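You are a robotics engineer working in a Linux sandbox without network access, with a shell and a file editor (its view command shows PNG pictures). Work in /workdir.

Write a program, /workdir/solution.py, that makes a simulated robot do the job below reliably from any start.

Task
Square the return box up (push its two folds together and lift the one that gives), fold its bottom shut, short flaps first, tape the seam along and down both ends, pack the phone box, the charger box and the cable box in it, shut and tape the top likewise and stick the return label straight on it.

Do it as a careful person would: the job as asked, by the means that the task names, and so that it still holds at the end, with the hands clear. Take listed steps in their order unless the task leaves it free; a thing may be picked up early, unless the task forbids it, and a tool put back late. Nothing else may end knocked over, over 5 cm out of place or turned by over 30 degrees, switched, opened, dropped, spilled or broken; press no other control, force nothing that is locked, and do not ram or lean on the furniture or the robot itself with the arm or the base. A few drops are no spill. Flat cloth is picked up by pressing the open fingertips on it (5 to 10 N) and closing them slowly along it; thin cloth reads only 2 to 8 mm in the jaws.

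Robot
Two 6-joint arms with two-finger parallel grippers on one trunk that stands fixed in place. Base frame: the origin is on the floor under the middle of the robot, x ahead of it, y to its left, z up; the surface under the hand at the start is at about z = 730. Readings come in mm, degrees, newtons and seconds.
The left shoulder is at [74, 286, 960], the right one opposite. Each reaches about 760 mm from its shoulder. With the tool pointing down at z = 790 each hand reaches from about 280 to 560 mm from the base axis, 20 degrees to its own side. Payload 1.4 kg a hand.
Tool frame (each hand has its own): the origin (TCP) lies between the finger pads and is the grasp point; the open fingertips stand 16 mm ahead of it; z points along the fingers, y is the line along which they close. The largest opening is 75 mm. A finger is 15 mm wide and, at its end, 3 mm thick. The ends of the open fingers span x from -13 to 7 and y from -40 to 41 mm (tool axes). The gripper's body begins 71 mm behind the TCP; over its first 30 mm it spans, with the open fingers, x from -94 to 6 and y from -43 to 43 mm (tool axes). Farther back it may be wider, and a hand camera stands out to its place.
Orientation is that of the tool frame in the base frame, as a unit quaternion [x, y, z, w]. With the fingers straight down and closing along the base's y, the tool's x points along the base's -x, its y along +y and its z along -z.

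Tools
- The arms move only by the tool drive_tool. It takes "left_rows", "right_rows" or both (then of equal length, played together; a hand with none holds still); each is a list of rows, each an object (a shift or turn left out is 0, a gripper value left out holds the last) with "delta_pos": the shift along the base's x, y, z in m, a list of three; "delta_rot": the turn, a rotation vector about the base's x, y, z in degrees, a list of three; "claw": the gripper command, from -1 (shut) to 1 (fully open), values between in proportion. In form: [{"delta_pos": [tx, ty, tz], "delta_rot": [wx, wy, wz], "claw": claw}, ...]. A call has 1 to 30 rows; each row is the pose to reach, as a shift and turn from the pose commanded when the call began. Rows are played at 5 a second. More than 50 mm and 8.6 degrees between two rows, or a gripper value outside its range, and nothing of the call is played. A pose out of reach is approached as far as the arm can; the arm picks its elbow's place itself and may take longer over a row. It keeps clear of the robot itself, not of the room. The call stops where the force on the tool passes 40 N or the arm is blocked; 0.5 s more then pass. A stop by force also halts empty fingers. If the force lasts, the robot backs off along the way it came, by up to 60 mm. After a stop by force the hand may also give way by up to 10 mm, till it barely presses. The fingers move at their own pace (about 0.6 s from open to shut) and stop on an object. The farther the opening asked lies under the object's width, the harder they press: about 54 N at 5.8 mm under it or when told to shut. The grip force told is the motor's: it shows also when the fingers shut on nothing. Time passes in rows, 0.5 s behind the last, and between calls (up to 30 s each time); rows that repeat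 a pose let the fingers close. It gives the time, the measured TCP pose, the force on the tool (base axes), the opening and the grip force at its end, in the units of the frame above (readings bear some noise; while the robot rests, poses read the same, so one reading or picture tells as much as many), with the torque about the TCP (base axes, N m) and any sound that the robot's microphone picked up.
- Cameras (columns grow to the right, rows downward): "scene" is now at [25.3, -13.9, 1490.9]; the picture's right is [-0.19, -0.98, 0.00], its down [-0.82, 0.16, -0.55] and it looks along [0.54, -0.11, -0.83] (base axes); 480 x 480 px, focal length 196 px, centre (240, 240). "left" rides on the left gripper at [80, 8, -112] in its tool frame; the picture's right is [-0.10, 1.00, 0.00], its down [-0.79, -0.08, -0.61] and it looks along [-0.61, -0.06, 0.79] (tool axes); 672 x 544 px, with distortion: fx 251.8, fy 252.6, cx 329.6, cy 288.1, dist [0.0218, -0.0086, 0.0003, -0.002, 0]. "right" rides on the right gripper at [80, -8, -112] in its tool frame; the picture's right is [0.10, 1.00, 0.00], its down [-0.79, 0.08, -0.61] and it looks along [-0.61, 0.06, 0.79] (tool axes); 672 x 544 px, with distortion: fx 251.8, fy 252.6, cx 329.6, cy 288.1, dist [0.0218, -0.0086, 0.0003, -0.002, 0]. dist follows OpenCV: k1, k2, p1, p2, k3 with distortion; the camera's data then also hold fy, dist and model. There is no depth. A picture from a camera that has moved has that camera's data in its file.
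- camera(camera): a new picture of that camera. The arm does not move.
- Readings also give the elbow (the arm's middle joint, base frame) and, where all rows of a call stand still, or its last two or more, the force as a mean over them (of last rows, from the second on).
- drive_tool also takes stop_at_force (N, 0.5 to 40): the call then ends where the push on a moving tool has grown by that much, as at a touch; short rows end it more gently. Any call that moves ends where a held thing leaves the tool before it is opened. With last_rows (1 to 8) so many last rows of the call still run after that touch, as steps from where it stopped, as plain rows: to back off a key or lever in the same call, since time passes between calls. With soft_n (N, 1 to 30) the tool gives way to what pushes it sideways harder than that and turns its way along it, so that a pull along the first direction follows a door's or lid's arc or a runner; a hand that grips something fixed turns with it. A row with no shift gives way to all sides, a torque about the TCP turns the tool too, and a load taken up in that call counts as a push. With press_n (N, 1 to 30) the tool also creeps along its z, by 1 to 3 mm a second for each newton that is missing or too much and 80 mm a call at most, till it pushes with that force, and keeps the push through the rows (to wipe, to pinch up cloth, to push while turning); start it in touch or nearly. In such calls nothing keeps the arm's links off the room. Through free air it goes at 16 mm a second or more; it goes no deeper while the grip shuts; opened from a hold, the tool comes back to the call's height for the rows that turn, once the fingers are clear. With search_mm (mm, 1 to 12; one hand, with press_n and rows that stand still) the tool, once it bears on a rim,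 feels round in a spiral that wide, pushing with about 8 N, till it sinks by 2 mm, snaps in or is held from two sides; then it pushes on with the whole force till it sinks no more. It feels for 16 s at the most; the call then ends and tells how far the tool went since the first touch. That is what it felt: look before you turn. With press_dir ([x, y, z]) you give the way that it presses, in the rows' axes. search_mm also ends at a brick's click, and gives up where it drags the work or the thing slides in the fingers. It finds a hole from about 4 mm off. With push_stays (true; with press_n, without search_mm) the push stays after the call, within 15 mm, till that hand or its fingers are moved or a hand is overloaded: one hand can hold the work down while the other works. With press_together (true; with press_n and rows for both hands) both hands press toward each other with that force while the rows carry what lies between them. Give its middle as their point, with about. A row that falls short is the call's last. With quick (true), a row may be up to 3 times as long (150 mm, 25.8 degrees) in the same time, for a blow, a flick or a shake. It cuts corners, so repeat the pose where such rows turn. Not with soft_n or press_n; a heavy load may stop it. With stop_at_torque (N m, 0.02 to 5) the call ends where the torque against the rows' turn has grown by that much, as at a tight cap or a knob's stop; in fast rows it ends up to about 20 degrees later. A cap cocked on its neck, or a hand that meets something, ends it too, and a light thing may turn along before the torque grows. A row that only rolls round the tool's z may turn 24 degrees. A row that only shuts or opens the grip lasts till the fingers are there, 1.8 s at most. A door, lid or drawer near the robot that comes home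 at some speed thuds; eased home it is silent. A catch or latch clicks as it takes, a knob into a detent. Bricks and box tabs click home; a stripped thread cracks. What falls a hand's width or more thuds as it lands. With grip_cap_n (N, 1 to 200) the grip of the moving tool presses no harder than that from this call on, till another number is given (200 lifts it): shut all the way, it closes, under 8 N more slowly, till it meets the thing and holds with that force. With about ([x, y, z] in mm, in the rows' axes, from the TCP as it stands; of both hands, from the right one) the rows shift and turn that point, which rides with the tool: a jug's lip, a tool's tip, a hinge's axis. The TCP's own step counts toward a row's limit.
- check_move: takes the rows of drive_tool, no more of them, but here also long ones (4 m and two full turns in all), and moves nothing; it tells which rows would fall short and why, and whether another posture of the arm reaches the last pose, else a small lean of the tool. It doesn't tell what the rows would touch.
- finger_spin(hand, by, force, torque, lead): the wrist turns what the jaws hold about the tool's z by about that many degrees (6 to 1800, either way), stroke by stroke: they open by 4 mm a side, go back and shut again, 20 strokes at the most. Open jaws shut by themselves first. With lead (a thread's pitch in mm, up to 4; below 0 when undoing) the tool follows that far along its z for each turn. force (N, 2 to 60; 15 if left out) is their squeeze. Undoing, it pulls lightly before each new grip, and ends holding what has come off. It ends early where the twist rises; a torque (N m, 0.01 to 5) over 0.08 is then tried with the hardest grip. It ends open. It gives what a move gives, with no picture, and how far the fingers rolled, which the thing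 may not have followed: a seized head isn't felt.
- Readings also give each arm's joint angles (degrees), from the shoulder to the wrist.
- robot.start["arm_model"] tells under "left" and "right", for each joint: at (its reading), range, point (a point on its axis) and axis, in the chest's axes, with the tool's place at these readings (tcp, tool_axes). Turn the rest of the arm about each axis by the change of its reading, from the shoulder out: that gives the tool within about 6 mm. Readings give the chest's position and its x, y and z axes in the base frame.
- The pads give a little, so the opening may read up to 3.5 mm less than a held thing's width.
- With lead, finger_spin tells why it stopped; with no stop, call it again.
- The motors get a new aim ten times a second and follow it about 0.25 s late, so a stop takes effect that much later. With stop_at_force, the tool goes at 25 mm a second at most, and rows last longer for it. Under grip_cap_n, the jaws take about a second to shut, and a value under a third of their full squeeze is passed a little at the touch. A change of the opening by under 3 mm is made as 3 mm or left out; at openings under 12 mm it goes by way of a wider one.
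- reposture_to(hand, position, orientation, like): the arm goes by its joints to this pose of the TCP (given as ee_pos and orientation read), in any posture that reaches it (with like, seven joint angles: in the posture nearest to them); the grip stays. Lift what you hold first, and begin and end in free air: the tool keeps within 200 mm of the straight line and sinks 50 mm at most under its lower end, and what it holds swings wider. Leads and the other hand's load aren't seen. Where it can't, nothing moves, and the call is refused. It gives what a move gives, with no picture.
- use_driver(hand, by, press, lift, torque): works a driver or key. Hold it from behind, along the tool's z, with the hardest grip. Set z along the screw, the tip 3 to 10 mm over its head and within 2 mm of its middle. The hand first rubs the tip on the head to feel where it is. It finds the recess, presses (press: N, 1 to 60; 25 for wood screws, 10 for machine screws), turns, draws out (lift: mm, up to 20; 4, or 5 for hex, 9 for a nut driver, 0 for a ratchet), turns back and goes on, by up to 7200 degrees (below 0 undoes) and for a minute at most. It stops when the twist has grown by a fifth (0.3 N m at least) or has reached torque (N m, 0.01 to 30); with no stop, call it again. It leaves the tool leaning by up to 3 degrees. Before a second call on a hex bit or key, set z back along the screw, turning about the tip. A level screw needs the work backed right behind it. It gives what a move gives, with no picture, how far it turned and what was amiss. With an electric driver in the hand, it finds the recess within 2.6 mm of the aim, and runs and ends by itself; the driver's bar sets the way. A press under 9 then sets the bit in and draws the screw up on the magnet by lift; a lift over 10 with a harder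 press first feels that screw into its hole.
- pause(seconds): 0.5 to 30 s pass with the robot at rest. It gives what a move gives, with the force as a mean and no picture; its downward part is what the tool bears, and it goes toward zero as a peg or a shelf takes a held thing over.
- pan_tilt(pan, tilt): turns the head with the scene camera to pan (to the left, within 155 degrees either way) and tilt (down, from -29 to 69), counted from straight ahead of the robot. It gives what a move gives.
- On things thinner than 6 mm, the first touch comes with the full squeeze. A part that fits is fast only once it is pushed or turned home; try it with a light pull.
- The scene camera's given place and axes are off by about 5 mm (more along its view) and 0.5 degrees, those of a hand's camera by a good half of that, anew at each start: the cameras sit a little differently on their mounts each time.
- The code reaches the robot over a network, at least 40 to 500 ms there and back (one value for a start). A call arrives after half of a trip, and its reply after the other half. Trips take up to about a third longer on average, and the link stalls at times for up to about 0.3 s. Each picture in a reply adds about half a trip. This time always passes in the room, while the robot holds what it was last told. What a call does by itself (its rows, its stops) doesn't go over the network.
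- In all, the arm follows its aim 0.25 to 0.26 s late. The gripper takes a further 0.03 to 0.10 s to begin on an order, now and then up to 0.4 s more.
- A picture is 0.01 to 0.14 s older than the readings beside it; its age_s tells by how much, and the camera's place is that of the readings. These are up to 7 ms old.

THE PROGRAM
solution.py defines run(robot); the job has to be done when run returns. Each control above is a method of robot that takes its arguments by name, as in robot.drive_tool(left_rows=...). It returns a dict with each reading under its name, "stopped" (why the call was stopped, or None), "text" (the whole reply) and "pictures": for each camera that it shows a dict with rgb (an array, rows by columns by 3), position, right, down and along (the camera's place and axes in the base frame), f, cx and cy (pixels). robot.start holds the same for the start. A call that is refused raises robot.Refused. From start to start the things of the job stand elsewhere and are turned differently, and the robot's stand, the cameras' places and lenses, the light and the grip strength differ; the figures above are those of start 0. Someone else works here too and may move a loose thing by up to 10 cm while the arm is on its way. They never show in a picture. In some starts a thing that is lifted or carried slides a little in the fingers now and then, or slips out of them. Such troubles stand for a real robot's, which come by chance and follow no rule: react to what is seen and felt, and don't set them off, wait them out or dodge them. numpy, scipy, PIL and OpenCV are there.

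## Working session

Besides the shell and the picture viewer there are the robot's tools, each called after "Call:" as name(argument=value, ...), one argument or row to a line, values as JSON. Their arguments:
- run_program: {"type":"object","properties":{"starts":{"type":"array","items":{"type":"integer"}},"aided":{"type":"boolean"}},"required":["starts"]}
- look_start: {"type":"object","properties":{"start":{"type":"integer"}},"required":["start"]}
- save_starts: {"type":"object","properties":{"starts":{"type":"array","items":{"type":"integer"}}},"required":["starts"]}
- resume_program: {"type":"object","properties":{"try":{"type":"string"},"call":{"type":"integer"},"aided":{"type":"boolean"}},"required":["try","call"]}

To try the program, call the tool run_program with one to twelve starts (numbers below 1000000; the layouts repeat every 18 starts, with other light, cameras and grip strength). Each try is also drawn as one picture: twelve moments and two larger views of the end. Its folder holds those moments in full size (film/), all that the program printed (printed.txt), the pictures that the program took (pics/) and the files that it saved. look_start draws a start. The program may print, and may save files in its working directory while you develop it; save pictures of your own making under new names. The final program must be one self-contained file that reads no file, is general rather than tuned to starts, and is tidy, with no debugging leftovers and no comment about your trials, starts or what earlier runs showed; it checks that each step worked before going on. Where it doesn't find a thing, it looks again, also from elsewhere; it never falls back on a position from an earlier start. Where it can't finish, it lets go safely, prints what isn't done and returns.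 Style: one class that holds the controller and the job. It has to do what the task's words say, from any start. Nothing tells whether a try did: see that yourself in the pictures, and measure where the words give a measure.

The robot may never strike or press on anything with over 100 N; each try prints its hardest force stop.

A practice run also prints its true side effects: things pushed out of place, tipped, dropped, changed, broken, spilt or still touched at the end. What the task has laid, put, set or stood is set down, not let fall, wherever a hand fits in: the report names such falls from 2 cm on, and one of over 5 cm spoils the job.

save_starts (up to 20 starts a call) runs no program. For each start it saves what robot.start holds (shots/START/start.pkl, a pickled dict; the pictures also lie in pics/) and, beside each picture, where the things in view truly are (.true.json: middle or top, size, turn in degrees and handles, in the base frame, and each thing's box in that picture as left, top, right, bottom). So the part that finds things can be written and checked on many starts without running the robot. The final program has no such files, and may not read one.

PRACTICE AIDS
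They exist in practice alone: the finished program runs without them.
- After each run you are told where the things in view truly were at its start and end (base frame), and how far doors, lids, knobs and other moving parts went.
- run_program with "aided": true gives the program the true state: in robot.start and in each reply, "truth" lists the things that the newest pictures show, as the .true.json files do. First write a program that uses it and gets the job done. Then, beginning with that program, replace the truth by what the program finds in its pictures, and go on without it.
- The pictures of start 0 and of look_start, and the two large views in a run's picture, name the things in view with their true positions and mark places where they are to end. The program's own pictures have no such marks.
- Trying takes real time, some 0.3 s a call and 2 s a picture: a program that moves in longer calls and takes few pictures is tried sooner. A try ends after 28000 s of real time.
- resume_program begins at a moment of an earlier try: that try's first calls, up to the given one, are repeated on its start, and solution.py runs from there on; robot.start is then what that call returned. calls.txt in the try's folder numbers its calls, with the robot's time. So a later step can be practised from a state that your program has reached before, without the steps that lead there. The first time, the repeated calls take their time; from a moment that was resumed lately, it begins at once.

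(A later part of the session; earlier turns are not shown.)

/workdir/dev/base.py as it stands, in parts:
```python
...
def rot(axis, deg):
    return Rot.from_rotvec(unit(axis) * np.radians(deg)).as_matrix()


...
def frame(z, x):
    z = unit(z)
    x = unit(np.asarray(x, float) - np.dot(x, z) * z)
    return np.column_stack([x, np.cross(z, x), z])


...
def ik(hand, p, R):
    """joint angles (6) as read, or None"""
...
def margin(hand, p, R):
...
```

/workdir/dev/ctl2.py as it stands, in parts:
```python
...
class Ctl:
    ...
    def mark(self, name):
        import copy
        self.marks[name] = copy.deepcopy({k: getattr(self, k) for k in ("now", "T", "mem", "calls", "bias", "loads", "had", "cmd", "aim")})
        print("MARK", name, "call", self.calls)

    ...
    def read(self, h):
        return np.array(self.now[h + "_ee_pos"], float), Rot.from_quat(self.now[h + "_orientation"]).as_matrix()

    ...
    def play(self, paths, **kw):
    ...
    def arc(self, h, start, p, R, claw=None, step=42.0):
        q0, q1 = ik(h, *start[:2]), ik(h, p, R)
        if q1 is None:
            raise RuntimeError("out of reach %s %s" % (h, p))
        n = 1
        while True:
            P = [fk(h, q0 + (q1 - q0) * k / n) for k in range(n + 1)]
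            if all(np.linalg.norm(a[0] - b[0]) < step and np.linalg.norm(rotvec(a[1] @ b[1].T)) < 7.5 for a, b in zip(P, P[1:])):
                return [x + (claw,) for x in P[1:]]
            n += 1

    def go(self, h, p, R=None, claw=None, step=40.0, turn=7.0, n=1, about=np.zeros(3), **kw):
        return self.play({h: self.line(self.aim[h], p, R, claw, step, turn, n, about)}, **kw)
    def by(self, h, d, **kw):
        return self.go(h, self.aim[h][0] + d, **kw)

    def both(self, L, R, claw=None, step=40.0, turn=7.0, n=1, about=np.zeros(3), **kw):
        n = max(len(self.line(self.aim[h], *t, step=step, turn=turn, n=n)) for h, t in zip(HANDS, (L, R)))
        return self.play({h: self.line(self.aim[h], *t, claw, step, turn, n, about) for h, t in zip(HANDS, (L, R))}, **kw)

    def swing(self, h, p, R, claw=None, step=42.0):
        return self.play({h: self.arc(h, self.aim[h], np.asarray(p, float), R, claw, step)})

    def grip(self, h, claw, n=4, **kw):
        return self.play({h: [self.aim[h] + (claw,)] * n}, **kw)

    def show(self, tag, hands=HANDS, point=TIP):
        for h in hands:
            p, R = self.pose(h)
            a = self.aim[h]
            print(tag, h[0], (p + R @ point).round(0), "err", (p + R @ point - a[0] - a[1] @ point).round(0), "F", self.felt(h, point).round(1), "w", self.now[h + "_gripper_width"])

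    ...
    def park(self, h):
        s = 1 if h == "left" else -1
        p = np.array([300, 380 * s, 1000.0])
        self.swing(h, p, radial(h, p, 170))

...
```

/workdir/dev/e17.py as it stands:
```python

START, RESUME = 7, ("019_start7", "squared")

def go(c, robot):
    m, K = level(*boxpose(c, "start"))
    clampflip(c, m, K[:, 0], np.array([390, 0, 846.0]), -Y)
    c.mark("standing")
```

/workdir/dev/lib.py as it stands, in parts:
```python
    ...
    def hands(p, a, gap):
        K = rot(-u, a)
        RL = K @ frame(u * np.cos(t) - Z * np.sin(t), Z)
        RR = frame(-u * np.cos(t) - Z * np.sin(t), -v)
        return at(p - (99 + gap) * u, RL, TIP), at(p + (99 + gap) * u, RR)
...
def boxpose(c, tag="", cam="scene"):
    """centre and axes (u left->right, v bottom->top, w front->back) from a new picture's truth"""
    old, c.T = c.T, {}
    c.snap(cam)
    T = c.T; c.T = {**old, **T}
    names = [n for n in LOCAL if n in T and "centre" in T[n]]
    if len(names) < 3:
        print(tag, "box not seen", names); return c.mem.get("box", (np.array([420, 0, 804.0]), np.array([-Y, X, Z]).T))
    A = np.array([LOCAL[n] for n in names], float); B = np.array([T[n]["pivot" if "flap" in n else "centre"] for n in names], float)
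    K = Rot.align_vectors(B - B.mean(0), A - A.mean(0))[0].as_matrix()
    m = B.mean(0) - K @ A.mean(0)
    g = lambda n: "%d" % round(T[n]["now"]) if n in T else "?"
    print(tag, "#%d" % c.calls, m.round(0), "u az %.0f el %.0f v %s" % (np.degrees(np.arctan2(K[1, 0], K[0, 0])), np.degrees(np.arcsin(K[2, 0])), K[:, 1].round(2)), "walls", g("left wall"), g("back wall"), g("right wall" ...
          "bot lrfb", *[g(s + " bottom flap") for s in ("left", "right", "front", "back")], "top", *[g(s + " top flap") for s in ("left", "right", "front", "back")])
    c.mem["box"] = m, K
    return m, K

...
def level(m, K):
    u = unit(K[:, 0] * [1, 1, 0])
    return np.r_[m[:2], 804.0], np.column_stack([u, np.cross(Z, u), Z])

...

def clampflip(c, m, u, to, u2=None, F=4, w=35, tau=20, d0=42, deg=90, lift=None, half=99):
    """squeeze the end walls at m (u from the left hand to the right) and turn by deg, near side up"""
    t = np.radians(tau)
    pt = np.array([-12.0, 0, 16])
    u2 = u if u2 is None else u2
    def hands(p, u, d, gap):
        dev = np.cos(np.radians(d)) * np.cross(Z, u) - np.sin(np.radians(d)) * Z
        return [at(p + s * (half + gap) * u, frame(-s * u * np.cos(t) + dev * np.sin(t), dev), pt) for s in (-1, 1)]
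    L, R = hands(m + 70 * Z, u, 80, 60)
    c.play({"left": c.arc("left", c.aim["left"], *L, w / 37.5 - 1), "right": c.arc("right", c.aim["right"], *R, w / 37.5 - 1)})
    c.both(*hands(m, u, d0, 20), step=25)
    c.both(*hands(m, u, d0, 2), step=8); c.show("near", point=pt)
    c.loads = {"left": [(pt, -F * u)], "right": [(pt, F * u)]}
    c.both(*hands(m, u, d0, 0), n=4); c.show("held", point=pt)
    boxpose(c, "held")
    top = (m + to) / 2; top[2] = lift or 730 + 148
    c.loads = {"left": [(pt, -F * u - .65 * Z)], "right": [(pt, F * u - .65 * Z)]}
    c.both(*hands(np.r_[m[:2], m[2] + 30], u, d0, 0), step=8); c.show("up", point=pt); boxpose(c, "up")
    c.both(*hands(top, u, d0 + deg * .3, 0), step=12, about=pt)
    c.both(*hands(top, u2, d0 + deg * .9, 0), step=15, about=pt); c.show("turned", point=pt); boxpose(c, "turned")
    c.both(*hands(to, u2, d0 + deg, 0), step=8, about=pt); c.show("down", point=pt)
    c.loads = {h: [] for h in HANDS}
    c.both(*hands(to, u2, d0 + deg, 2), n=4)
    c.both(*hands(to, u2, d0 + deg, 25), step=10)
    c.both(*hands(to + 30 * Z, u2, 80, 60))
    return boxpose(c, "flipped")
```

Call:
resume_program(
  try="019_start7",
  call=56,
  aided=true,
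)

```text
start 7: the program crashed; ended at 103 s after 1 calls; force stops 0; side effects: none; picture: runs/030_start7/film.png
truly, at the start (base frame, mm): return box middle [505.0, -211.0, 732.0], turned -106.0 degrees; phone box middle [645.0, 193.0, 745.0], turned 156.0 degrees; return box inside top [467.0, -199.0, 803.0], turned -106.0 degrees; charger box middle [359.0, 53.0, 747.0], turned -37.0 degrees; cable box middle [525.0, 16.0, 743.0], turned -146.0 degrees; return label middle [647.0, 22.0, 805.0], turned -92.0 degrees; return box front bottom flap middle [427.0, -188.0, 732.0], turned to 0.0 degrees (shut 90.0, open 0.0); return box left bottom flap middle [438.0, -165.0, 738.0], turned to 0.0 degrees (shut 90.0, open 0.0); return box back bottom flap middle [388.0, -322.0, 741.0], turned to 0.0 degrees (shut 90.0, open 0.0); return box left wall middle [512.0, -187.0, 738.0], turned to 2.0 degrees (shut 90.0, open 0.0); return box back wall middle [466.0, -345.0, 741.0], turned to 178.0 degrees (shut 90.0, open 0.0); return box left top flap middle [587.0, -209.0, 738.0], turned to 0.0 degrees (shut 90.0, open 0.0); return box front top flap middle [583.0, -234.0, 732.0], turned to 0.0 degrees (shut 90.0, open 0.0); return box back top flap middle [544.0, -368.0, 741.0], turned to 0.0 degrees (shut 90.0, open 0.0); label feeder middle [673.0, 21.0, 767.0], turned -92.0 degrees
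truly, at the end (base frame, mm): return box middle [418.0, 27.0, 732.0], turned -93.0 degrees; phone box middle [645.0, 193.0, 745.0], turned 156.0 degrees; return box inside top [378.0, 30.0, 803.0], turned -93.0 degrees; charger box middle [302.0, 298.0, 747.0], turned 0.0 degrees; cable box middle [503.0, 304.0, 743.0], turned 89.0 degrees; return label middle [647.0, 22.0, 805.0], turned -92.0 degrees; return box right wall middle [411.0, -75.0, 803.0], turned to 85.2 degrees (shut 90.0, open 0.0); return box left wall middle [423.0, 118.0, 804.0], turned to 85.2 degrees (shut 90.0, open 0.0); return box right bottom flap middle [334.0, -70.0, 803.0], turned to 0.0 degrees (shut 90.0, open 0.0); return box left bottom flap middle [346.0, 123.0, 804.0], turned to 0.0 degrees (shut 90.0, open 0.0); return box right top flap middle [489.0, -80.0, 803.0], turned to -0.0 degrees (shut 90.0, open 0.0); return box left top flap middle [500.0, 113.0, 804.0], turned to 0.0 degrees (shut 90.0, open 0.0); return box back wall middle [417.0, 16.0, 875.0], turned to 94.8 degrees (shut 90.0, open 0.0); return box back bottom flap middle [336.0, 21.0, 875.0], turned to 0.0 degrees (shut 90.0, open 0.0); return box back top flap middle [498.0, 11.0, 875.0], turned to 0.0 degrees (shut 90.0, open 0.0); return box front bottom flap middle [336.0, 32.0, 732.0], turned to 0.1 degrees (shut 90.0, open 0.0)
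truly, parts that move: return box front bottom flap turns from 90 (shut) to 0 (open) degrees: 0 at the start, 0 to 0.1 on the way, 0.1 at the end; return box left bottom flap turns from 90 (shut) to 0 (open) degrees: 0 at the start, 0 to 0 on the way, 0 at the end; return box back bottom flap turns from 90 (shut) to 0 (open) degrees: 0 at the start, 0 to 0 on the way, 0 at the end; return box left wall turns from 90 (shut) to 0 (open) degrees: 2 at the start, 2 to 85.2 on the way, 85.2 at the end; return box back wall turns from 90 (shut) to 0 (open) degrees: 178 at the start, 94.8 to 178 on the way, 94.8 at the end; return box left top flap turns from 90 (shut) to 0 (open) degrees: 0 at the start, 0 to 0 on the way, 0 at the end; return box front top flap turns from 90 (shut) to 0 (open) degrees: 0 at the start, 0 to 0 on the way, 0 at the end; return box back top flap turns from 90 (shut) to 0 (open) degrees: 0 at the start, 0 to 0 on the way, 0 at the end
start #57 [417.  21. 803.] u az -94 el -2 v [ 1.   -0.06  0.  ] walls 85 95 85 bot lrfb 0 0 0 0 top 0 0 ? 0
Traceback (most recent call last):
  File "solution.py", line 326, in run
    go(c, robot)
    ~~^^^^^^^^^^
  File "solution.py", line 524, in go
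    clampflip(c, m, K[:, 0], np.array([390, 0, 846.0]), -Y)
    ~~~~~~~~~^^^^^^^^^^^^^^^^^^^^^^^^^^^^^^^^^^^^^^^^^^^^^^
  File "solution.py", line 502, in clampflip
    c.play({"left": c.arc("left", c.aim["left"], *L, w / 37.5 - 1), "right": c.arc("right", c.aim["right"], *R, w / 37.5 - 1)})
    ~~~~~~^^^^^^^^^^^^^^^^^^^^^^^^^^^^^^^^^^^^^^^^^^^^^^^^^^^^^^^^^^^^^^^^^^^^^^^^^^^^^^^^^^^^^^^^^^^^^^^^^^^^^^^^^^^^^^^^^^^^^
  File "solution.py", line 200, in play
    raise RuntimeError("out of reach %s %s %s" % (h, p, q))
RuntimeError: out of reach left [429.33 198.83 868.28] [  -6.45   35.84  101.18   60.33   20.66 -119.09]
```

```bash
cd /workdir/dev; python3 - <<'E'
s=open('lib.py').read()
s=s.replace('''    K = Rot.align_vectors(B - B.mean(0), A - A.mean(0))[0].as_matrix()
    m = B.mean(0) - K @ A.mean(0)
''','''    while True:
        K = Rot.align_vectors(B - B.mean(0), A - A.mean(0))[0].as_matrix()
        m = B.mean(0) - K @ A.mean(0)
        e = np.linalg.norm(A @ K.T + m - B, axis=1)
        if e.max() < 14 or len(A) < 5: break
        A, B = np.delete(A, e.argmax(), 0), np.delete(B, e.argmax(), 0)
''')
open('lib.py','w').write(s)
E
python3 - <<'E'
from geo import *
for tau in (20,30):
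  for sg in (1,-1):
    for y in (-70,-130,-190):
        row=[]
        for d in range(30,151,15):
            dev=np.cos(np.radians(d))*X-np.sin(np.radians(d))*Z; t=np.radians(tau)
            R=frame(Y*np.cos(t)+dev*np.sin(t),sg*dev); p=np.array([400,y,840])-R@[0,0,16]
            q=ik('right',p,R)
            row.append('%3d(%4d)'%(margin('right',p,R),q[5]))
        print(tau,'%2d'%sg,y,' '.join(row))
E
```

```text
20  1 -70   2( -75)  24( -69)  27( -64)  24( -60)  21( -57)  18( -56)  15( -57)  12( -60)   2( -67)
20  1 -130  13( -85)  20( -84)  19( -83)  18( -83)  18( -83)  17( -83)  17( -84)   1( -85) -17( -87)
20  1 -190   2(-115)   0(-118)   0(-117)   3(-114)   6(-111)   9(-108)   0(-104) -14(-100) -28( -97)
20 -1 -70  13(  98)  15( 102)  12( 105)   9( 108)   7( 110)   6( 111)   7( 110)   9( 108)  12( 104)
20 -1 -130  15(  85)  16(  83)  16(  82)  17(  81)  18(  81)  18(  82)  19(  83)  11(  85)  -2(  86)
20 -1 -190   8(  51)  12(  48)  15(  49)  18(  52)  21(  56)  20(  61)   8(  66)  -1(  72) -11(  78)
30  1 -70   5( -75)  22( -69)  31( -65)  35( -62)  31( -61)  27( -61)  23( -63)  11( -67) -15( -73)
30  1 -130  10( -83)  20( -80)  30( -79)  30( -78)  28( -78)  27( -79)  18( -81)  -2( -82) -25( -85)
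30  1 -190  15( -97)  18( -99)  17(-100)  18( -99)  19( -98)  20( -97)   3( -95) -14( -94) -33( -93)
30 -1 -70  13(  97)  16( 101)  14( 103)  12( 105)  11( 106)  11( 106)  12( 105)  15( 102)   0(  99)
30 -1 -130  23(  87)  26(  87)  27(  86)  27(  86)  28(  86)  28(  86)  23(  87)   7(  87)  -8(  88)
30 -1 -190  17(  69)  20(  65)  23(  64)  27(  65)  29(  67)  25(  70)  10(  74)  -2(  77) -15(  81)
```

```bash
cd /workdir/dev; python3 - <<'E'
s=open('lib.py').read()
s=s.replace('''    t = np.radians(tau)
    pt = np.array([-12.0, 0, 16])''','''    pt = np.array([-12.0, 0, 16])''').replace('''    def hands(p, u, d, gap):
''','''    def hands(p, u, d, gap):
        t = np.radians(tau + max(0, gap - 25) * .5)
''').replace("tau=20, d0=42","tau=24, d0=40")
open('lib.py','w').write(s)
E
./mk e17.py
```

```text
calls 11 OK
```

Call:
resume_program(
  try="019_start7",
  call=56,
  aided=true,
)

```text
start 7: the program ran to its end; ended at 126 s after 16 calls; force stops 0; side effects: none; picture: runs/031_start7/film.png
truly, at the start (base frame, mm): return box middle [505.0, -211.0, 732.0], turned -106.0 degrees; phone box middle [645.0, 193.0, 745.0], turned 156.0 degrees; return box inside top [467.0, -199.0, 803.0], turned -106.0 degrees; charger box middle [359.0, 53.0, 747.0], turned -37.0 degrees; cable box middle [525.0, 16.0, 743.0], turned -146.0 degrees; return label middle [647.0, 22.0, 805.0], turned -92.0 degrees; return box front bottom flap middle [427.0, -188.0, 732.0], turned to 0.0 degrees (shut 90.0, open 0.0); return box left bottom flap middle [438.0, -165.0, 738.0], turned to 0.0 degrees (shut 90.0, open 0.0); return box back bottom flap middle [388.0, -322.0, 741.0], turned to 0.0 degrees (shut 90.0, open 0.0); return box left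 wall middle [512.0, -187.0, 738.0], turned to 2.0 degrees (shut 90.0, open 0.0); return box back wall middle [466.0, -345.0, 741.0], turned to 178.0 degrees (shut 90.0, open 0.0); return box left top flap middle [587.0, -209.0, 738.0], turned to 0.0 degrees (shut 90.0, open 0.0); return box front top flap middle [583.0, -234.0, 732.0], turned to 0.0 degrees (shut 90.0, open 0.0); return box back top flap middle [544.0, -368.0, 741.0], turned to 0.0 degrees (shut 90.0, open 0.0); label feeder middle [673.0, 21.0, 767.0], turned -92.0 degrees
truly, at the end (base frame, mm): return box middle [386.0, 29.0, 732.0], turned -92.0 degrees; phone box middle [645.0, 193.0, 745.0], turned 156.0 degrees; charger box middle [302.0, 298.0, 747.0], turned 0.0 degrees; cable box middle [503.0, 304.0, 743.0], turned 89.0 degrees; return label middle [647.0, 22.0, 805.0], turned -92.0 degrees; return box left wall middle [390.0, 109.0, 802.0], turned to 76.2 degrees (shut 90.0, open 0.0); return box right wall middle [381.0, -84.0, 801.0], turned to 76.2 degrees (shut 90.0, open 0.0); return box left bottom flap middle [312.0, 113.0, 802.0], turned to 0.0 degrees (shut 90.0, open 0.0); return box left top flap middle [467.0, 106.0, 802.0], turned to 0.0 degrees (shut 90.0, open 0.0); return box right top flap middle [459.0, -87.0, 801.0], turned to -0.0 degrees (shut 90.0, open 0.0); return box right bottom flap middle [304.0, -81.0, 801.0], turned to 0.0 degrees (shut 90.0, open 0.0); return box back wall middle [385.0, -4.0, 871.0], turned to 103.8 degrees (shut 90.0, open 0.0); return box back top flap middle [466.0, -7.0, 871.0], turned to 0.0 degrees (shut 90.0, open 0.0); return box back bottom flap middle [303.0, 0.0, 871.0], turned to 0.0 degrees (shut 90.0, open 0.0); return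 box front bottom flap middle [305.0, 33.0, 732.0], turned to 1.2 degrees (shut 90.0, open 0.0); return box front top flap middle [467.0, 26.0, 732.0], turned to 1.1 degrees (shut 90.0, open 0.0)
truly, parts that move: return box front bottom flap turns from 90 (shut) to 0 (open) degrees: 0 at the start, 0 to 1.2 on the way, 1.2 at the end; return box left bottom flap turns from 90 (shut) to 0 (open) degrees: 0 at the start, 0 to 0 on the way, 0 at the end; return box back bottom flap turns from 90 (shut) to 0 (open) degrees: 0 at the start, 0 to 0 on the way, 0 at the end; return box left wall turns from 90 (shut) to 0 (open) degrees: 2 at the start, 2 to 87.8 on the way, 76.2 at the end; return box back wall turns from 90 (shut) to 0 (open) degrees: 178 at the start, 92.2 to 178 on the way, 103.8 at the end; return box left top flap turns from 90 (shut) to 0 (open) degrees: 0 at the start, 0 to 0 on the way, 0 at the end; return box front top flap turns from 90 (shut) to 0 (open) degrees: 0 at the start, 0 to 1.1 on the way, 1.1 at the end; return box back top flap turns from 90 (shut) to 0 (open) degrees: 0 at the start, 0 to 0 on the way, 0 at the end
start #57 [417.  21. 803.] u az -94 el -2 v [ 1.   -0.06  0.  ] walls 85 95 85 bot lrfb 0 0 0 0 top 0 0 ? 0
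near l [425. 123. 807.] err [2. 1. 3.] F [-0.1  0.8  0.9] w 35.1
near r [411. -81. 803.] err [-0. -1. -1.] F [-1.4 -1.1  0. ] w 35.1
held l [421. 117. 806.] err [-2. -3.  2.] F [1.4 2.6 1.6] w 35.1
held r [409. -74. 807.] err [-2.  3.  3.] F [-0.2 -2.9 -0.1] w 35.1
held #62 [417.  20. 804.] u az -93 el -0 v [ 1.   -0.05  0.  ] walls 88 92 88 bot lrfb 0 0 0 0 top 0 0 0 0
up l [421. 117. 833.] err [-2. -3. -1.] F [1.9 2.2 0.7] w 35.1
up r [410. -74. 837.] err [-1.  4.  3.] F [ 0.3 -2.1 -1.3] w 35.1
up #64 [417.  21. 832.] u az -93 el 1 v [ 1.   -0.04 -0.  ] walls 88 92 88 bot lrfb 0 0 0 0 top 0 0 0 0
turned l [410. 105. 893.] err [ 7. -5. 15.] F [2.9 3.1 0.9] w 35.1
turned r [405. -85. 893.] err [ 1.  4. 15.] F [-1.1 -5.   2.5] w 34.8
turned #67 [391.  16. 804.] u az -91 el -2 v [ 1.   -0.02  0.  ] walls 85 95 85 bot lrfb 0 0 1 0 top 0 0 1 0
down l [405.  93. 878.] err [15. -6. 32.] F [4.4 4.7 4.3] w 34.8
down r [403. -98. 875.] err [13.  1. 29.] F [-0.3 -9.   7.7] w 34.8
flipped #72 [386.  13. 802.] u az -92 el -5 v [ 1.   -0.04  0.  ] walls 76 104 76 bot lrfb 0 0 1 0 top 0 0 1 0
MARK standing call 72
```

```bash
cd /workdir/dev; python3 - <<'E'
s=open('lib.py').read()
s=s.replace('''    c.both(*hands(top, u, d0 + deg * .3, 0), step=12, about=pt)
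''','''    for k in (.15, .3, .5, .7):
        c.both(*hands(top, u, d0 + deg * k, 0), step=12, turn=5, about=pt); c.show("k%.2f" % k, point=pt); boxpose(c)
''').replace("half=99)","half=96)").replace("c.both(*hands(m, u, d0, 2), step=8)","c.both(*hands(m, u, d0, 5), step=8)")
open('lib.py','w').write(s)
E
sed -i 's/846.0\]), -Y)/846.0]), -Y, F=6)/' e17.py; ./mk e17.py
```

```text
calls 14 OK
```

Call:
resume_program(
  try="019_start7",
  call=56,
  aided=true,
)

```text
start 7: the program ran to its end; ended at 131 s after 23 calls; force stops 0; side effects: none; picture: runs/032_start7/film.png
truly, at the start (base frame, mm): return box middle [505.0, -211.0, 732.0], turned -106.0 degrees; phone box middle [645.0, 193.0, 745.0], turned 156.0 degrees; return box inside top [467.0, -199.0, 803.0], turned -106.0 degrees; charger box middle [359.0, 53.0, 747.0], turned -37.0 degrees; cable box middle [525.0, 16.0, 743.0], turned -146.0 degrees; return label middle [647.0, 22.0, 805.0], turned -92.0 degrees; return box front bottom flap middle [427.0, -188.0, 732.0], turned to 0.0 degrees (shut 90.0, open 0.0); return box left bottom flap middle [438.0, -165.0, 738.0], turned to 0.0 degrees (shut 90.0, open 0.0); return box back bottom flap middle [388.0, -322.0, 741.0], turned to 0.0 degrees (shut 90.0, open 0.0); return box left wall middle [512.0, -187.0, 738.0], turned to 2.0 degrees (shut 90.0, open 0.0); return box back wall middle [466.0, -345.0, 741.0], turned to 178.0 degrees (shut 90.0, open 0.0); return box left top flap middle [587.0, -209.0, 738.0], turned to 0.0 degrees (shut 90.0, open 0.0); return box front top flap middle [583.0, -234.0, 732.0], turned to 0.0 degrees (shut 90.0, open 0.0); return box back top flap middle [544.0, -368.0, 741.0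], turned to 0.0 degrees (shut 90.0, open 0.0); label feeder middle [673.0, 21.0, 767.0], turned -92.0 degrees
truly, at the end (base frame, mm): return box middle [381.0, 33.0, 732.0], turned -99.0 degrees; phone box middle [645.0, 193.0, 745.0], turned 156.0 degrees; charger box middle [302.0, 298.0, 747.0], turned 0.0 degrees; cable box middle [503.0, 304.0, 743.0], turned 89.0 degrees; return label middle [647.0, 22.0, 805.0], turned -92.0 degrees; return box left wall middle [392.0, 108.0, 801.0], turned to 72.8 degrees (shut 90.0, open 0.0); return box left bottom flap middle [316.0, 120.0, 801.0], turned to 0.0 degrees (shut 90.0, open 0.0); return box right top flap middle [439.0, -94.0, 800.0], turned to 1.4 degrees (shut 90.0, open 0.0); return box right wall middle [363.0, -83.0, 800.0], turned to 72.8 degrees (shut 90.0, open 0.0); return box left top flap middle [469.0, 96.0, 801.0], turned to 0.0 degrees (shut 90.0, open 0.0); return box right bottom flap middle [286.0, -71.0, 800.0], turned to 0.0 degrees (shut 90.0, open 0.0); return box back wall middle [374.0, -8.0, 869.0], turned to 107.2 degrees (shut 90.0, open 0.0); return box back top flap middle [455.0, -20.0, 869.0], turned to 0.0 degrees (shut 90.0, open 0.0); return box back bottom flap middle [294.0, 5.0, 869.0], turned to 0.0 degrees (shut 90.0, open 0.0); return box front bottom flap middle [300.0, 45.0, 732.0], turned to 0.2 degrees (shut 90.0, open 0.0); return box front top flap middle [461.0, 20.0, 732.0], turned to 1.1 degrees (shut 90.0, open 0.0)
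truly, parts that move: return box front bottom flap turns from 90 (shut) to 0 (open) degrees: 0 at the start, 0 to 0.2 on the way, 0.2 at the end; return box left bottom flap turns from 90 (shut) to 0 (open) degrees: 0 at the start, 0 to 0 on the way, 0 at the end; return box back bottom flap turns from 90 (shut) to 0 (open) degrees: 0 at the start, 0 to 0 on the way, 0 at the end; return box left wall turns from 90 (shut) to 0 (open) degrees: 2 at the start, 2 to 89.7 on the way, 72.8 at the end; return box back wall turns from 90 (shut) to 0 (open) degrees: 178 at the start, 90.3 to 178 on the way, 107.2 at the end; return box left top flap turns from 90 (shut) to 0 (open) degrees: 0 at the start, 0 to 0 on the way, 0 at the end; return box front top flap turns from 90 (shut) to 0 (open) degrees: 0 at the start, 0 to 1.2 on the way, 1.1 at the end; return box back top flap turns from 90 (shut) to 0 (open) degrees: 0 at the start, 0 to 0 on the way, 0 at the end
start #57 [417.  21. 803.] u az -94 el -2 v [ 1.   -0.06  0.  ] walls 85 95 85 bot lrfb 0 0 0 0 top 0 0 ? 0
near l [425. 124. 806.] err [1. 2. 2.] F [-0.4  1.7  1.7] w 35.1
near r [410. -81. 803.] err [-1. -1. -1.] F [-1.4 -1.4  0.4] w 35.1
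held l [422. 116. 807.] err [-2. -1.  3.] F [0.3 6.7 2.6] w 34.8
held r [409. -73. 806.] err [-2.  1.  2.] F [-2.  -7.   0.6] w 35.1
held #62 [417.  21. 804.] u az -93 el -0 v [ 1.   -0.05 -0.  ] walls 90 90 90 bot lrfb 0 0 0 0 top 0 0 0 0
up l [423. 116. 834.] err [-1. -1. -0.] F [2.2 5.1 2.1] w 35.1
up r [412. -74. 837.] err [1. 1. 3.] F [-1.1 -6.3 -0.5] w 35.1
up #64 [419.  20. 832.] u az -92 el 1 v [ 1.   -0.04  0.01] walls 88 92 88 bot lrfb 0 0 0 0 top 0 0 0 0
k0.15 l [404.  97. 881.] err [ -5. -10.   3.] F [ 3.7 -0.9 -0.7] w 35.1
k0.15 r [396. -77. 884.] err [-2.  8.  6.] F [ 1.1 -1.7 -0.7] w 35.1
 #66 [411.  16. 834.] u az -86 el 19 v [ 1.    0.06 -0.01] walls 63 117 63 bot lrfb 0 0 0 0 top 0 0 1 0
k0.30 l [403.  93. 891.] err [ -7. -13.  13.] F [1.7 0.4 0.8] w 35.1
k0.30 r [393. -73. 889.] err [-4. 13. 11.] F [ 0.4 -0.7 -0.8] w 35.1
 #68 [402.  18. 840.] u az -87 el 23 v [1.   0.05 0.  ] walls 58 122 58 bot lrfb 0 0 0 0 top 0 0 1 0
k0.50 l [404.  91. 892.] err [ -5. -15.  14.] F [ 2.1 -0.8 -0.5] w 35.1
k0.50 r [394. -72. 889.] err [-4. 13. 11.] F [-0.3 -0.9 -0.8] w 35.1
 #70 [396.  19. 839.] u az -91 el 22 v [ 1.   -0.02  0.  ] walls 58 122 58 bot lrfb 0 0 0 0 top 0 0 1 0
k0.70 l [408.  90. 896.] err [ -2. -17.  18.] F [ 2.4 -0.9  0. ] w 35.1
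k0.70 r [394. -72. 888.] err [-4. 13. 10.] F [ 0.2  0.  -1.2] w 35.1
 #72 [391.  19. 837.] u az -94 el 21 v [ 1.   -0.06 -0.  ] walls 57 123 57 bot lrfb 0 0 ? 0 top 0 0 1 0
turned l [404.  89. 900.] err [ -0. -18.  22.] F [ 1.4 -0.3  0.8] w 35.1
turned r [401. -72. 888.] err [-3. 13. 10.] F [-0.9 -0.8 -0.4] w 35.1
turned #74 [390.  19. 838.] u az -94 el 22 v [ 1.   -0.08 -0.  ] walls 55 125 55 bot lrfb 0 0 ? 0 top 0 0 1 0
down l [396.  81. 869.] err [  6. -15.  23.] F [2.6 0.8 1.7] w 34.8
down r [392. -85. 856.] err [ 2. 11. 10.] F [-1.  -2.5  0.4] w 34.8
flipped #79 [376.   7. 799.] u az -99 el -3 v [ 0.99 -0.15  0.  ] walls 73 107 73 bot lrfb 0 0 0 0 top 0 1 ? 0
MARK standing call 79
```

```bash
cd /workdir/dev; python3 - <<'E'
s=open('lib.py').read()
a=s.index("    for k in (.15, .3, .5, .7):"); b=s.index("    c.both(*hands(top, u2, d0 + deg * .9")
s=s[:a]+'''    for dz in (45, 60, 75):
        c.both(*hands(np.r_[m[:2], m[2] + dz], u, d0, 0), step=4); c.show("z%d" % dz, point=pt); boxpose(c)
    top = np.r_[m[:2], m[2] + 75]
    for k in (.08, .16, .3, .5, .7):
        c.both(*hands(top, u, d0 + deg * k, 0), step=5, turn=2, about=pt); c.show("k%.2f" % k, point=pt); boxpose(c)
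'''+s[b:]
open('lib.py','w').write(s)
E
./mk e17.py
```

```text
calls 18 OK
```

Call:
resume_program(
  try="019_start7",
  call=56,
  aided=true,
)

```text
start 7: the program ran to its end; ended at 143 s after 31 calls; force stops 0; side effects: none; picture: runs/033_start7/film.png
truly, at the start (base frame, mm): return box middle [505.0, -211.0, 732.0], turned -106.0 degrees; phone box middle [645.0, 193.0, 745.0], turned 156.0 degrees; return box inside top [467.0, -199.0, 803.0], turned -106.0 degrees; charger box middle [359.0, 53.0, 747.0], turned -37.0 degrees; cable box middle [525.0, 16.0, 743.0], turned -146.0 degrees; return label middle [647.0, 22.0, 805.0], turned -92.0 degrees; return box front bottom flap middle [427.0, -188.0, 732.0], turned to 0.0 degrees (shut 90.0, open 0.0); return box left bottom flap middle [438.0, -165.0, 738.0], turned to 0.0 degrees (shut 90.0, open 0.0); return box back bottom flap middle [388.0, -322.0, 741.0], turned to 0.0 degrees (shut 90.0, open 0.0); return box left wall middle [512.0, -187.0, 738.0], turned to 2.0 degrees (shut 90.0, open 0.0); return box back wall middle [466.0, -345.0, 741.0], turned to 178.0 degrees (shut 90.0, open 0.0); return box left top flap middle [587.0, -209.0, 738.0], turned to 0.0 degrees (shut 90.0, open 0.0); return box front top flap middle [583.0, -234.0, 732.0], turned to 0.0 degrees (shut 90.0, open 0.0); return box back top flap middle [544.0, -368.0, 741.0], turned to 0.0 degrees (shut 90.0, open 0.0); label feeder middle [673.0, 21.0, 767.0], turned -92.0 degrees
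truly, at the end (base frame, mm): return box middle [386.0, 143.0, 732.0], turned -93.0 degrees; phone box middle [645.0, 193.0, 745.0], turned 156.0 degrees; return box inside top [347.0, 145.0, 803.0], turned -93.0 degrees; charger box middle [302.0, 298.0, 747.0], turned 0.0 degrees; cable box middle [503.0, 304.0, 743.0], turned 89.0 degrees; return label middle [647.0, 22.0, 805.0], turned -92.0 degrees; return box left wall middle [389.0, 201.0, 793.0], turned to 56.1 degrees (shut 90.0, open 0.0); return box back wall middle [383.0, 66.0, 852.0], turned to 123.9 degrees (shut 90.0, open 0.0); return box left top flap middle [467.0, 197.0, 793.0], turned to 0.0 degrees (shut 90.0, open 0.0); return box left bottom flap middle [312.0, 205.0, 793.0], turned to 0.0 degrees (shut 90.0, open 0.0); return box back top flap middle [464.0, 62.0, 852.0], turned to 0.0 degrees (shut 90.0, open 0.0); return box back bottom flap middle [301.0, 70.0, 852.0], turned to 0.0 degrees (shut 90.0, open 0.0); return box front top flap middle [468.0, 139.0, 732.0], turned to 0.6 degrees (shut 90.0, open 0.0); return box front bottom flap middle [305.0, 147.0, 732.0], turned to 0.1 degrees (shut 90.0, open 0.0); return box right wall middle [380.0, 8.0, 791.0], turned to 56.1 degrees (shut 90.0, open 0.0); return box right top flap middle [457.0, 5.0, 791.0], turned to 0.7 degrees (shut 90.0, open 0.0)
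truly, parts that move: return box front bottom flap turns from 90 (shut) to 0 (open) degrees: 0 at the start, 0 to 0.1 on the way, 0.1 at the end; return box left bottom flap turns from 90 (shut) to 0 (open) degrees: 0 at the start, 0 to 0 on the way, 0 at the end; return box back bottom flap turns from 90 (shut) to 0 (open) degrees: 0 at the start, 0 to 0 on the way, 0 at the end; return box left wall turns from 90 (shut) to 0 (open) degrees: 2 at the start, 2 to 89.7 on the way, 56.1 at the end; return box back wall turns from 90 (shut) to 0 (open) degrees: 178 at the start, 90.3 to 178 on the way, 123.9 at the end; return box left top flap turns from 90 (shut) to 0 (open) degrees: 0 at the start, 0 to 0 on the way, 0 at the end; return box front top flap turns from 90 (shut) to 0 (open) degrees: 0 at the start, 0 to 0.6 on the way, 0.6 at the end; return box back top flap turns from 90 (shut) to 0 (open) degrees: 0 at the start, 0 to 0 on the way, 0 at the end
u az -92 el 1 v [ 1.   -0.04  0.01] walls 88 92 88 bot lrfb 0 0 0 0 top 0 0 0 0
z45 l [423. 116. 849.] err [ 0. -1. -0.] F [2.1 4.9 1.6] w 35.1
z45 r [414. -74. 852.] err [3. 1. 3.] F [-0.7 -5.8 -0.9] w 35.1
 #66 [420.  20. 846.] u az -92 el 1 v [ 1.   -0.03  0.01] walls 87 93 87 bot lrfb 0 0 0 0 top 0 0 0 0
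z60 l [422. 116. 864.] err [-1. -1.  0.] F [2.2 4.9 1.6] w 35.1
z60 r [414. -74. 867.] err [3. 1. 3.] F [-0.3 -5.4 -1.1] w 35.1
 #68 [420.  20. 861.] u az -91 el 1 v [ 1.   -0.03  0.01] walls 86 94 86 bot lrfb 0 0 0 0 top 0 0 0 ?
z75 l [420. 116. 878.] err [-3. -1. -1.] F [2.  5.1 1.4] w 35.1
z75 r [414. -74. 883.] err [3. 1. 4.] F [-0.5 -5.7 -0.7] w 35.1
 #70 [419.  21. 876.] u az -91 el 1 v [ 1.   -0.02  0.01] walls 85 95 85 bot lrfb 0 0 0 0 top 0 0 0 ?
k0.08 l [420. 116. 877.] err [-3. -1. -2.] F [2.5 4.3 0.5] w 35.1
k0.08 r [413. -74. 882.] err [2. 1. 3.] F [ 1.  -4.7 -1. ] w 35.1
 #72 [418.  21. 874.] u az -91 el 1 v [ 0.99 -0.02 -0.11] walls 85 95 85 bot lrfb 0 0 0 0 top 0 0 0 ?
k0.16 l [414. 105. 882.] err [ -9. -12.   3.] F [ 3.2 -0.9 -0.5] w 35.1
k0.16 r [408. -64. 888.] err [-3. 11.  9.] F [ 0.  -2.1 -0.4] w 35.1
 #74 [420.  27. 842.] u az -84 el 21 v [ 1.    0.08 -0.05] walls 60 120 60 bot lrfb 0 0 0 0 top 0 0 1 0
k0.30 l [416. 103. 891.] err [ -7. -14.  12.] F [ 2.5 -0.5  0.4] w 35.1
k0.30 r [406. -61. 890.] err [-5. 14. 11.] F [ 1.1  0.5 -1.4] w 35.1
 #76 [416.  29. 840.] u az -87 el 23 v [1.   0.05 0.  ] walls 57 123 57 bot lrfb 0 0 ? 0 top 0 0 1 0
k0.50 l [419. 101. 894.] err [ -4. -16.  15.] F [ 1.8 -0.2  0. ] w 35.1
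k0.50 r [407. -60. 891.] err [-4. 15. 12.] F [ 0.2 -0.  -1.2] w 35.1
 #78 [411.  30. 839.] u az -90 el 22 v [ 1.  0. -0.] walls 57 123 57 bot lrfb 0 0 ? 0 top 0 0 1 0
k0.70 l [423.  99. 900.] err [ -0. -18.  21.] F [ 2.1 -0.   0.9] w 35.1
k0.70 r [408. -63. 889.] err [-3. 12. 10.] F [-0.  -1.2 -0.5] w 35.1
 #80 [405.  32. 836.] u az -93 el 20 v [ 1.   -0.06 -0.  ] walls 58 122 58 bot lrfb 0 0 ? 0 top 0 0 1 0
turned l [418. 100. 899.] err [  0. -17.  20.] F [ 1.8 -0.   0.4] w 35.1
turned r [414. -60. 889.] err [-3. 15. 10.] F [-1.1 -0.5 -0.8] w 35.1
turned #82 [402.  32. 838.] u az -95 el 22 v [ 1.   -0.09  0.  ] walls 54 126 54 bot lrfb 0 0 ? 0 top 0 0 1 0
down l [397.  77. 876.] err [  7. -19.  30.] F [ 2.1 -0.1  2.9] w 34.8
down r [392. -82. 856.] err [ 2. 14. 10.] F [-0.7 -0.8 -0.5] w 35.1
flipped #87 [384. 104. 792.] u az -93 el -1 v [ 1.   -0.05 -0.  ] walls 56 124 56 bot lrfb 0 ? 0 0 top 0 1 1 0
MARK standing call 87
```

```bash
cd /workdir/dev; cat >> lib.py <<'E'

def tipup(c, m, K, to, yaw=0, h="right", t0=38, verbose=True):
    """pinch the upper near flap and tip the tube over its far edge"""
    u, v = K[:, 0], K[:, 1]
    def tool(t, v):
        t = np.radians(t)
        return frame(np.cos(t) * v - np.sin(t) * Z, np.cross(v, Z) * (1 if h == "right" else -1))
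    def hold(a):
        s = a / 90
        Ka = rot(Z, yaw * s) @ rot(-u, a) @ K
        ma = m + (np.r_[to, 0] - m) * s
        ma[2] = 730 + 116 * np.sin(np.radians(a)) + 74 * np.cos(np.radians(a))
        return ma + Ka @ [0, -104, 72], tool(max(a, t0), rot(Z, yaw * s) @ v)
    R = tool(t0, v)
    upw = R[:, 1] * np.sign(R[2, 1])
    edge = m + K @ [0, -116, 70]
    p = edge + 12 * R[:, 2] + 16 * upw
    c.swing(h, p - 45 * R[:, 2] + 10 * Z, R, 0.5)
    c.go(h, p, step=15); c.show("in", [h], np.zeros(3))
    if verbose: boxpose(c, "in")
    P, R = hold(12)
    c.play({h: [(p + (P - p) * k / 8, R, 0.5 - 1.5 * k / 8) for k in range(1, 9)] + [(P, R, -1)] * 2}, grip_cap_n=30); c.show("grip", [h], np.zeros(3))
    if verbose: boxpose(c, "held")
    for a in (30, 45, 60, 75, 90):
        c.go(h, *hold(a), step=15, turn=5)
        if verbose: boxpose(c, "a%d" % a)
    c.grip(h, -0.3)
    c.by(h, 45 * Z)
    c.park(h)
    return boxpose(c, "stood")
E
cat > e17.py <<'E'

START, RESUME = 7, ("019_start7", "squared")

def go(c, robot):
    c.park("left"); c.park("right")
    m, K = level(*boxpose(c, "start"))
    tipup(c, m, K, (370, -50), 3)
    c.mark("standing")
E
./mk e17.py
```

```text
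calls 9 ot)
    ~~^^^^^^^^^^
  File "/workdir/solution.py", line 563, in go
    tipup(c, m, K, (370, -50), 3)
    ~~~~~^^^^^^^^^^^^^^^^^^^^^^^^
  File "/workdir/solution.py", line 551, in tipup
    c.go(h, *hold(a), step=15, turn=5)
    ~~~~^^^^^^^^^^^^^^^^^^^^^^^^^^^^^^
  File "/workdir/solution.py", line 272, in go
    return self.play({h: self.line(self.aim[h], p, R, claw, step, turn, n, about)}, **kw)
           ~~~~~~~~~^^^^^^^^^^^^^^^^^^^^^^^^^^^^^^^^^^^^^^^^^^^^^^^^^^^^^^^^^^^^^^^^^^^^^
  File "/workdir/solution.py", line 200, in play
    raise RuntimeError("out of reach %s %s %s" % (h, p, q))
RuntimeError: out of reach right [436.62 -47.53 957.57] [ 39.01  51.18  36.01  89.92  92.39 -50.56]
```

```bash
cd /workdir/dev; python3 - <<'E'
from geo import *
for sg in (-1,1):
  for t in (38,60,75,82,90):
    row=[]
    for x,y in (((335,0),(335,-60),(335,-120)) if t==38 else ((400,0),(400,-60),(400,-120),(440,-60),(440,-120),(440,-180))):
        R=frame([np.cos(np.radians(t)),0,-np.sin(np.radians(t))],sg*Y); p=np.array([x,y,893 if t==38 else 950.])
        row.append('%4.0f'%margin('right',p,R))
    print(sg,t,*row)
E
```

```text
-1 38   41   43   33
-1 60   36   43   49   43   48   53
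-1 75   17   25   30   21   28   31
-1 82    6   16   21   10   18   22
-1 90  -99    5   11   -6    5   10
1 38  -20  -12   -2
1 60  -13   -5    3   -2    6   15
1 75  -12   -5    4   -1    7   16
1 82  -11   -3    5   -1    7   16
1 90   -9   -2    6    1    8   13
```

```bash
cd /workdir/dev; sed -i 's/tool(max(a, t0), rot/tool(np.clip(a, t0, 80), rot/' lib.py; ./mk e17.py
```

```text
calls 11  ~~~~~^^^^^^^^^^^^^^^^^^^^^^^^
  File "/workdir/solution.py", line 554, in tipup
    c.by(h, 45 * Z)
    ~~~~^^^^^^^^^^^
  File "/workdir/solution.py", line 275, in by
    return self.go(h, self.aim[h][0] + d, **kw)
           ~~~~~~~^^^^^^^^^^^^^^^^^^^^^^^^^^^^^
  File "/workdir/solution.py", line 272, in go
    return self.play({h: self.line(self.aim[h], p, R, claw, step, turn, n, about)}, **kw)
           ~~~~~~~~~^^^^^^^^^^^^^^^^^^^^^^^^^^^^^^^^^^^^^^^^^^^^^^^^^^^^^^^^^^^^^^^^^^^^^
  File "/workdir/solution.py", line 200, in play
    raise RuntimeError("out of reach %s %s %s" % (h, p, q))
RuntimeError: out of reach right [442.   -50.46 995.  ] [ 39.73  47.98  33.56  90.78  96.42 -50.34]
```

Call:
resume_program(
  try="019_start7",
  call=56,
  aided=true,
)

```text
start 7: the program crashed; ended at 130 s after 19 calls; force stops 0; side effects: wc carton back bottom is still touched; picture: runs/034_start7/film.png
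truly, at the start (base frame, mm): return box middle [505.0, -211.0, 732.0], turned -106.0 degrees; phone box middle [645.0, 193.0, 745.0], turned 156.0 degrees; return box inside top [467.0, -199.0, 803.0], turned -106.0 degrees; charger box middle [359.0, 53.0, 747.0], turned -37.0 degrees; cable box middle [525.0, 16.0, 743.0], turned -146.0 degrees; return label middle [647.0, 22.0, 805.0], turned -92.0 degrees; return box front bottom flap middle [427.0, -188.0, 732.0], turned to 0.0 degrees (shut 90.0, open 0.0); return box left bottom flap middle [438.0, -165.0, 738.0], turned to 0.0 degrees (shut 90.0, open 0.0); return box back bottom flap middle [388.0, -322.0, 741.0], turned to 0.0 degrees (shut 90.0, open 0.0); return box left wall middle [512.0, -187.0, 738.0], turned to 2.0 degrees (shut 90.0, open 0.0); return box back wall middle [466.0, -345.0, 741.0], turned to 178.0 degrees (shut 90.0, open 0.0); return box left top flap middle [587.0, -209.0, 738.0], turned to 0.0 degrees (shut 90.0, open 0.0); return box front top flap middle [583.0, -234.0, 732.0], turned to 0.0 degrees (shut 90.0, open 0.0); return box back top flap middle [544.0, -368.0, 741.0], turned to 0.0 degrees (shut 90.0, open 0.0); label feeder middle [673.0, 21.0, 767.0], turned -92.0 degrees
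truly, at the end (base frame, mm): return box middle [396.0, 20.0, 818.0], turned -92.0 degrees; phone box middle [645.0, 193.0, 745.0], turned 156.0 degrees; return box inside top [425.0, 19.0, 895.0], turned -92.0 degrees; charger box middle [302.0, 298.0, 747.0], turned 0.0 degrees; cable box middle [503.0, 304.0, 743.0], turned 89.0 degrees; return label middle [647.0, 22.0, 805.0], turned -92.0 degrees; return box back bottom flap middle [441.0, -45.0, 966.0], turned to -7.0 degrees (shut 90.0, open 0.0); return box back wall middle [491.0, -47.0, 902.0], turned to 116.9 degrees (shut 90.0, open 0.0); return box right bottom flap middle [388.0, -108.0, 918.0], turned to 0.0 degrees (shut 90.0, open 0.0); return box right wall middle [439.0, -110.0, 859.0], turned to 63.1 degrees (shut 90.0, open 0.0); return box front bottom flap middle [343.0, 22.0, 880.0], turned to 0.1 degrees (shut 90.0, open 0.0); return box left bottom flap middle [398.0, 85.0, 919.0], turned to 0.0 degrees (shut 90.0, open 0.0); return box back top flap middle [544.0, -49.0, 840.0], turned to 0.0 degrees (shut 90.0, open 0.0); return box left wall middle [448.0, 83.0, 861.0], turned to 63.1 degrees (shut 90.0, open 0.0); return box right top flap middle [489.0, -112.0, 801.0], turned to 1.3 degrees (shut 90.0, open 0.0); return box front top flap middle [450.0, 18.0, 757.0], turned to 1.9 degrees (shut 90.0, open 0.0)
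truly, parts that move: return box front bottom flap turns from 90 (shut) to 0 (open) degrees: 0 at the start, 0 to 0.1 on the way, 0.1 at the end; return box left bottom flap turns from 90 (shut) to 0 (open) degrees: 0 at the start, 0 to 0 on the way, 0 at the end; return box back bottom flap turns from 90 (shut) to 0 (open) degrees: 0 at the start, -23.8 to 0 on the way, -7 at the end; return box left wall turns from 90 (shut) to 0 (open) degrees: 2 at the start, 2 to 85.2 on the way, 63.1 at the end; return box back wall turns from 90 (shut) to 0 (open) degrees: 178 at the start, 94.8 to 178 on the way, 116.9 at the end; return box left top flap turns from 90 (shut) to 0 (open) degrees: 0 at the start, -0.7 to 0 on the way, -0.7 at the end; return box front top flap turns from 90 (shut) to 0 (open) degrees: 0 at the start, 0 to 9.5 on the way, 1.9 at the end; return box back top flap turns from 90 (shut) to 0 (open) degrees: 0 at the start, 0 to 0 on the way, 0 at the end
start #59 [417.  21. 803.] u az -93 el -1 v [ 1.   -0.06  0.  ] walls 85 95 85 bot lrfb 0 0 ? 0 top 0 0 ? 0
in r [319.  28. 883.] err [-2.  1.  4.] F [-2.6 -0.7  1.1] w 56.1
in #62 [417.  21. 803.] u az -94 el -2 v [ 1.   -0.06  0.  ] walls 85 95 85 bot lrfb 0 0 0 0 top 0 0 ? 0
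grip r [327.  13. 926.] err [ 3. -3.  7.] F [ 0.2 -0.2  2.9] w 3.6
held #64 [424.  17. 809.] u az -94 el -4 v [ 0.99 -0.07 -0.11] walls 79 101 79 bot lrfb 0 0 0 -24 top 0 0 5 0
a30 #66 [417.  11. 836.] u az -95 el -4 v [ 0.92 -0.05 -0.38] walls 77 103 77 bot lrfb 0 0 0 -14 top 0 0 ? 0
a45 #68 [422.   2. 848.] u az -94 el -4 v [ 0.85 -0.03 -0.52] walls 75 105 75 bot lrfb 0 0 0 -13 top 0 0 ? 0
a60 #70 [427. -11. 855.] u az -94 el -2 v [ 0.75 -0.03 -0.66] walls 70 110 70 bot lrfb 0 0 0 -15 top 0 0 ? 0
a75 #72 [442. -14. 856.] u az -93 el -0 v [ 0.63 -0.03 -0.78] walls 63 117 63 bot lrfb 0 0 0 -16 top -1 0 ? 0
a90 #74 [462. -22. 855.] u az -93 el -0 v [ 0.46 -0.02 -0.89] walls 56 124 56 bot lrfb 0 0 0 -5 top ? 2 10 0
Traceback (most recent call last):
  File "solution.py", line 326, in run
    go(c, robot)
    ~~^^^^^^^^^^
  File "solution.py", line 563, in go
    tipup(c, m, K, (370, -50), 3)
    ~~~~~^^^^^^^^^^^^^^^^^^^^^^^^
  File "solution.py", line 554, in tipup
    c.by(h, 45 * Z)
    ~~~~^^^^^^^^^^^
  File "solution.py", line 275, in by
    return self.go(h, self.aim[h][0] + d, **kw)
           ~~~~~~~^^^^^^^^^^^^^^^^^^^^^^^^^^^^^
  File "solution.py", line 272, in go
    return self.play({h: self.line(self.aim[h], p, R, claw, step, turn, n, about)}, **kw)
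           ~~~~~~~~~^^^^^^^^^^^^^^^^^^^^^^^^^^^^^^^^^^^^^^^^^^^^^^^^^^^^^^^^^^^^^^^^^^^^^
  File "solution.py", line 200, in play
    raise RuntimeError("out of reach %s %s %s" % (h, p, q))
RuntimeError: out of reach right [442.   -50.53 995.  ] [ 39.72  47.99  33.54  90.79  96.43 -50.28]
```

```bash
cd /workdir/dev; python3 - <<'E'
s=open('lib.py').read()
a=s.index("    P, R = hold(12)"); 
s=s[:a]+'''    P = m + K @ [0, -104, 72] + [15, 0, 60]
    c.play({h: [(p + (P - p) * k / 8, R, 0.5 - 1.5 * k / 8) for k in range(1, 9)] + [(P, R, -1)] * 2}, grip_cap_n=40); c.show("grip", [h], np.zeros(3))
    if verbose: boxpose(c, "held")
    c.loads[h] = [(np.array([0, 0, 50.0]), -1.3 * Z)]
    c.go(h, P + [20, 0, 55], tool(t0 + 10, v), step=12)
    if verbose: boxpose(c, "hang")
    v2 = rot(Z, yaw) @ v
    foot = np.r_[to, 730] - 72 * v2
    arc = lambda a, dz=0: foot + 263 * (np.sin(np.radians(a)) * v2 + np.cos(np.radians(a)) * Z) + dz * Z
    c.go(h, arc(6, 15), tool(78, v2), step=15, turn=4)
    if verbose: boxpose(c, "over")
    for a in (6, 14, 23, 33.2):
        c.loads[h] = [(np.array([0, 0, 50.0]), -0.6 * Z)]
        c.go(h, arc(a), tool(80, v2), step=10)
        if verbose: boxpose(c, "a%d" % a)
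    c.loads[h] = []
    c.grip(h, -0.3)
    c.go(h, c.aim[h][0] + 45 * Z - 10 * v2, tool(68, v2))
    c.park(h)
    return boxpose(c, "stood")
'''
open('lib.py','w').write(s)
E
sed -i 's/(370, -50), 3/(390, -70), 3/' e17.py; ./mk e17.py
```

```text
calls 14 OK
```

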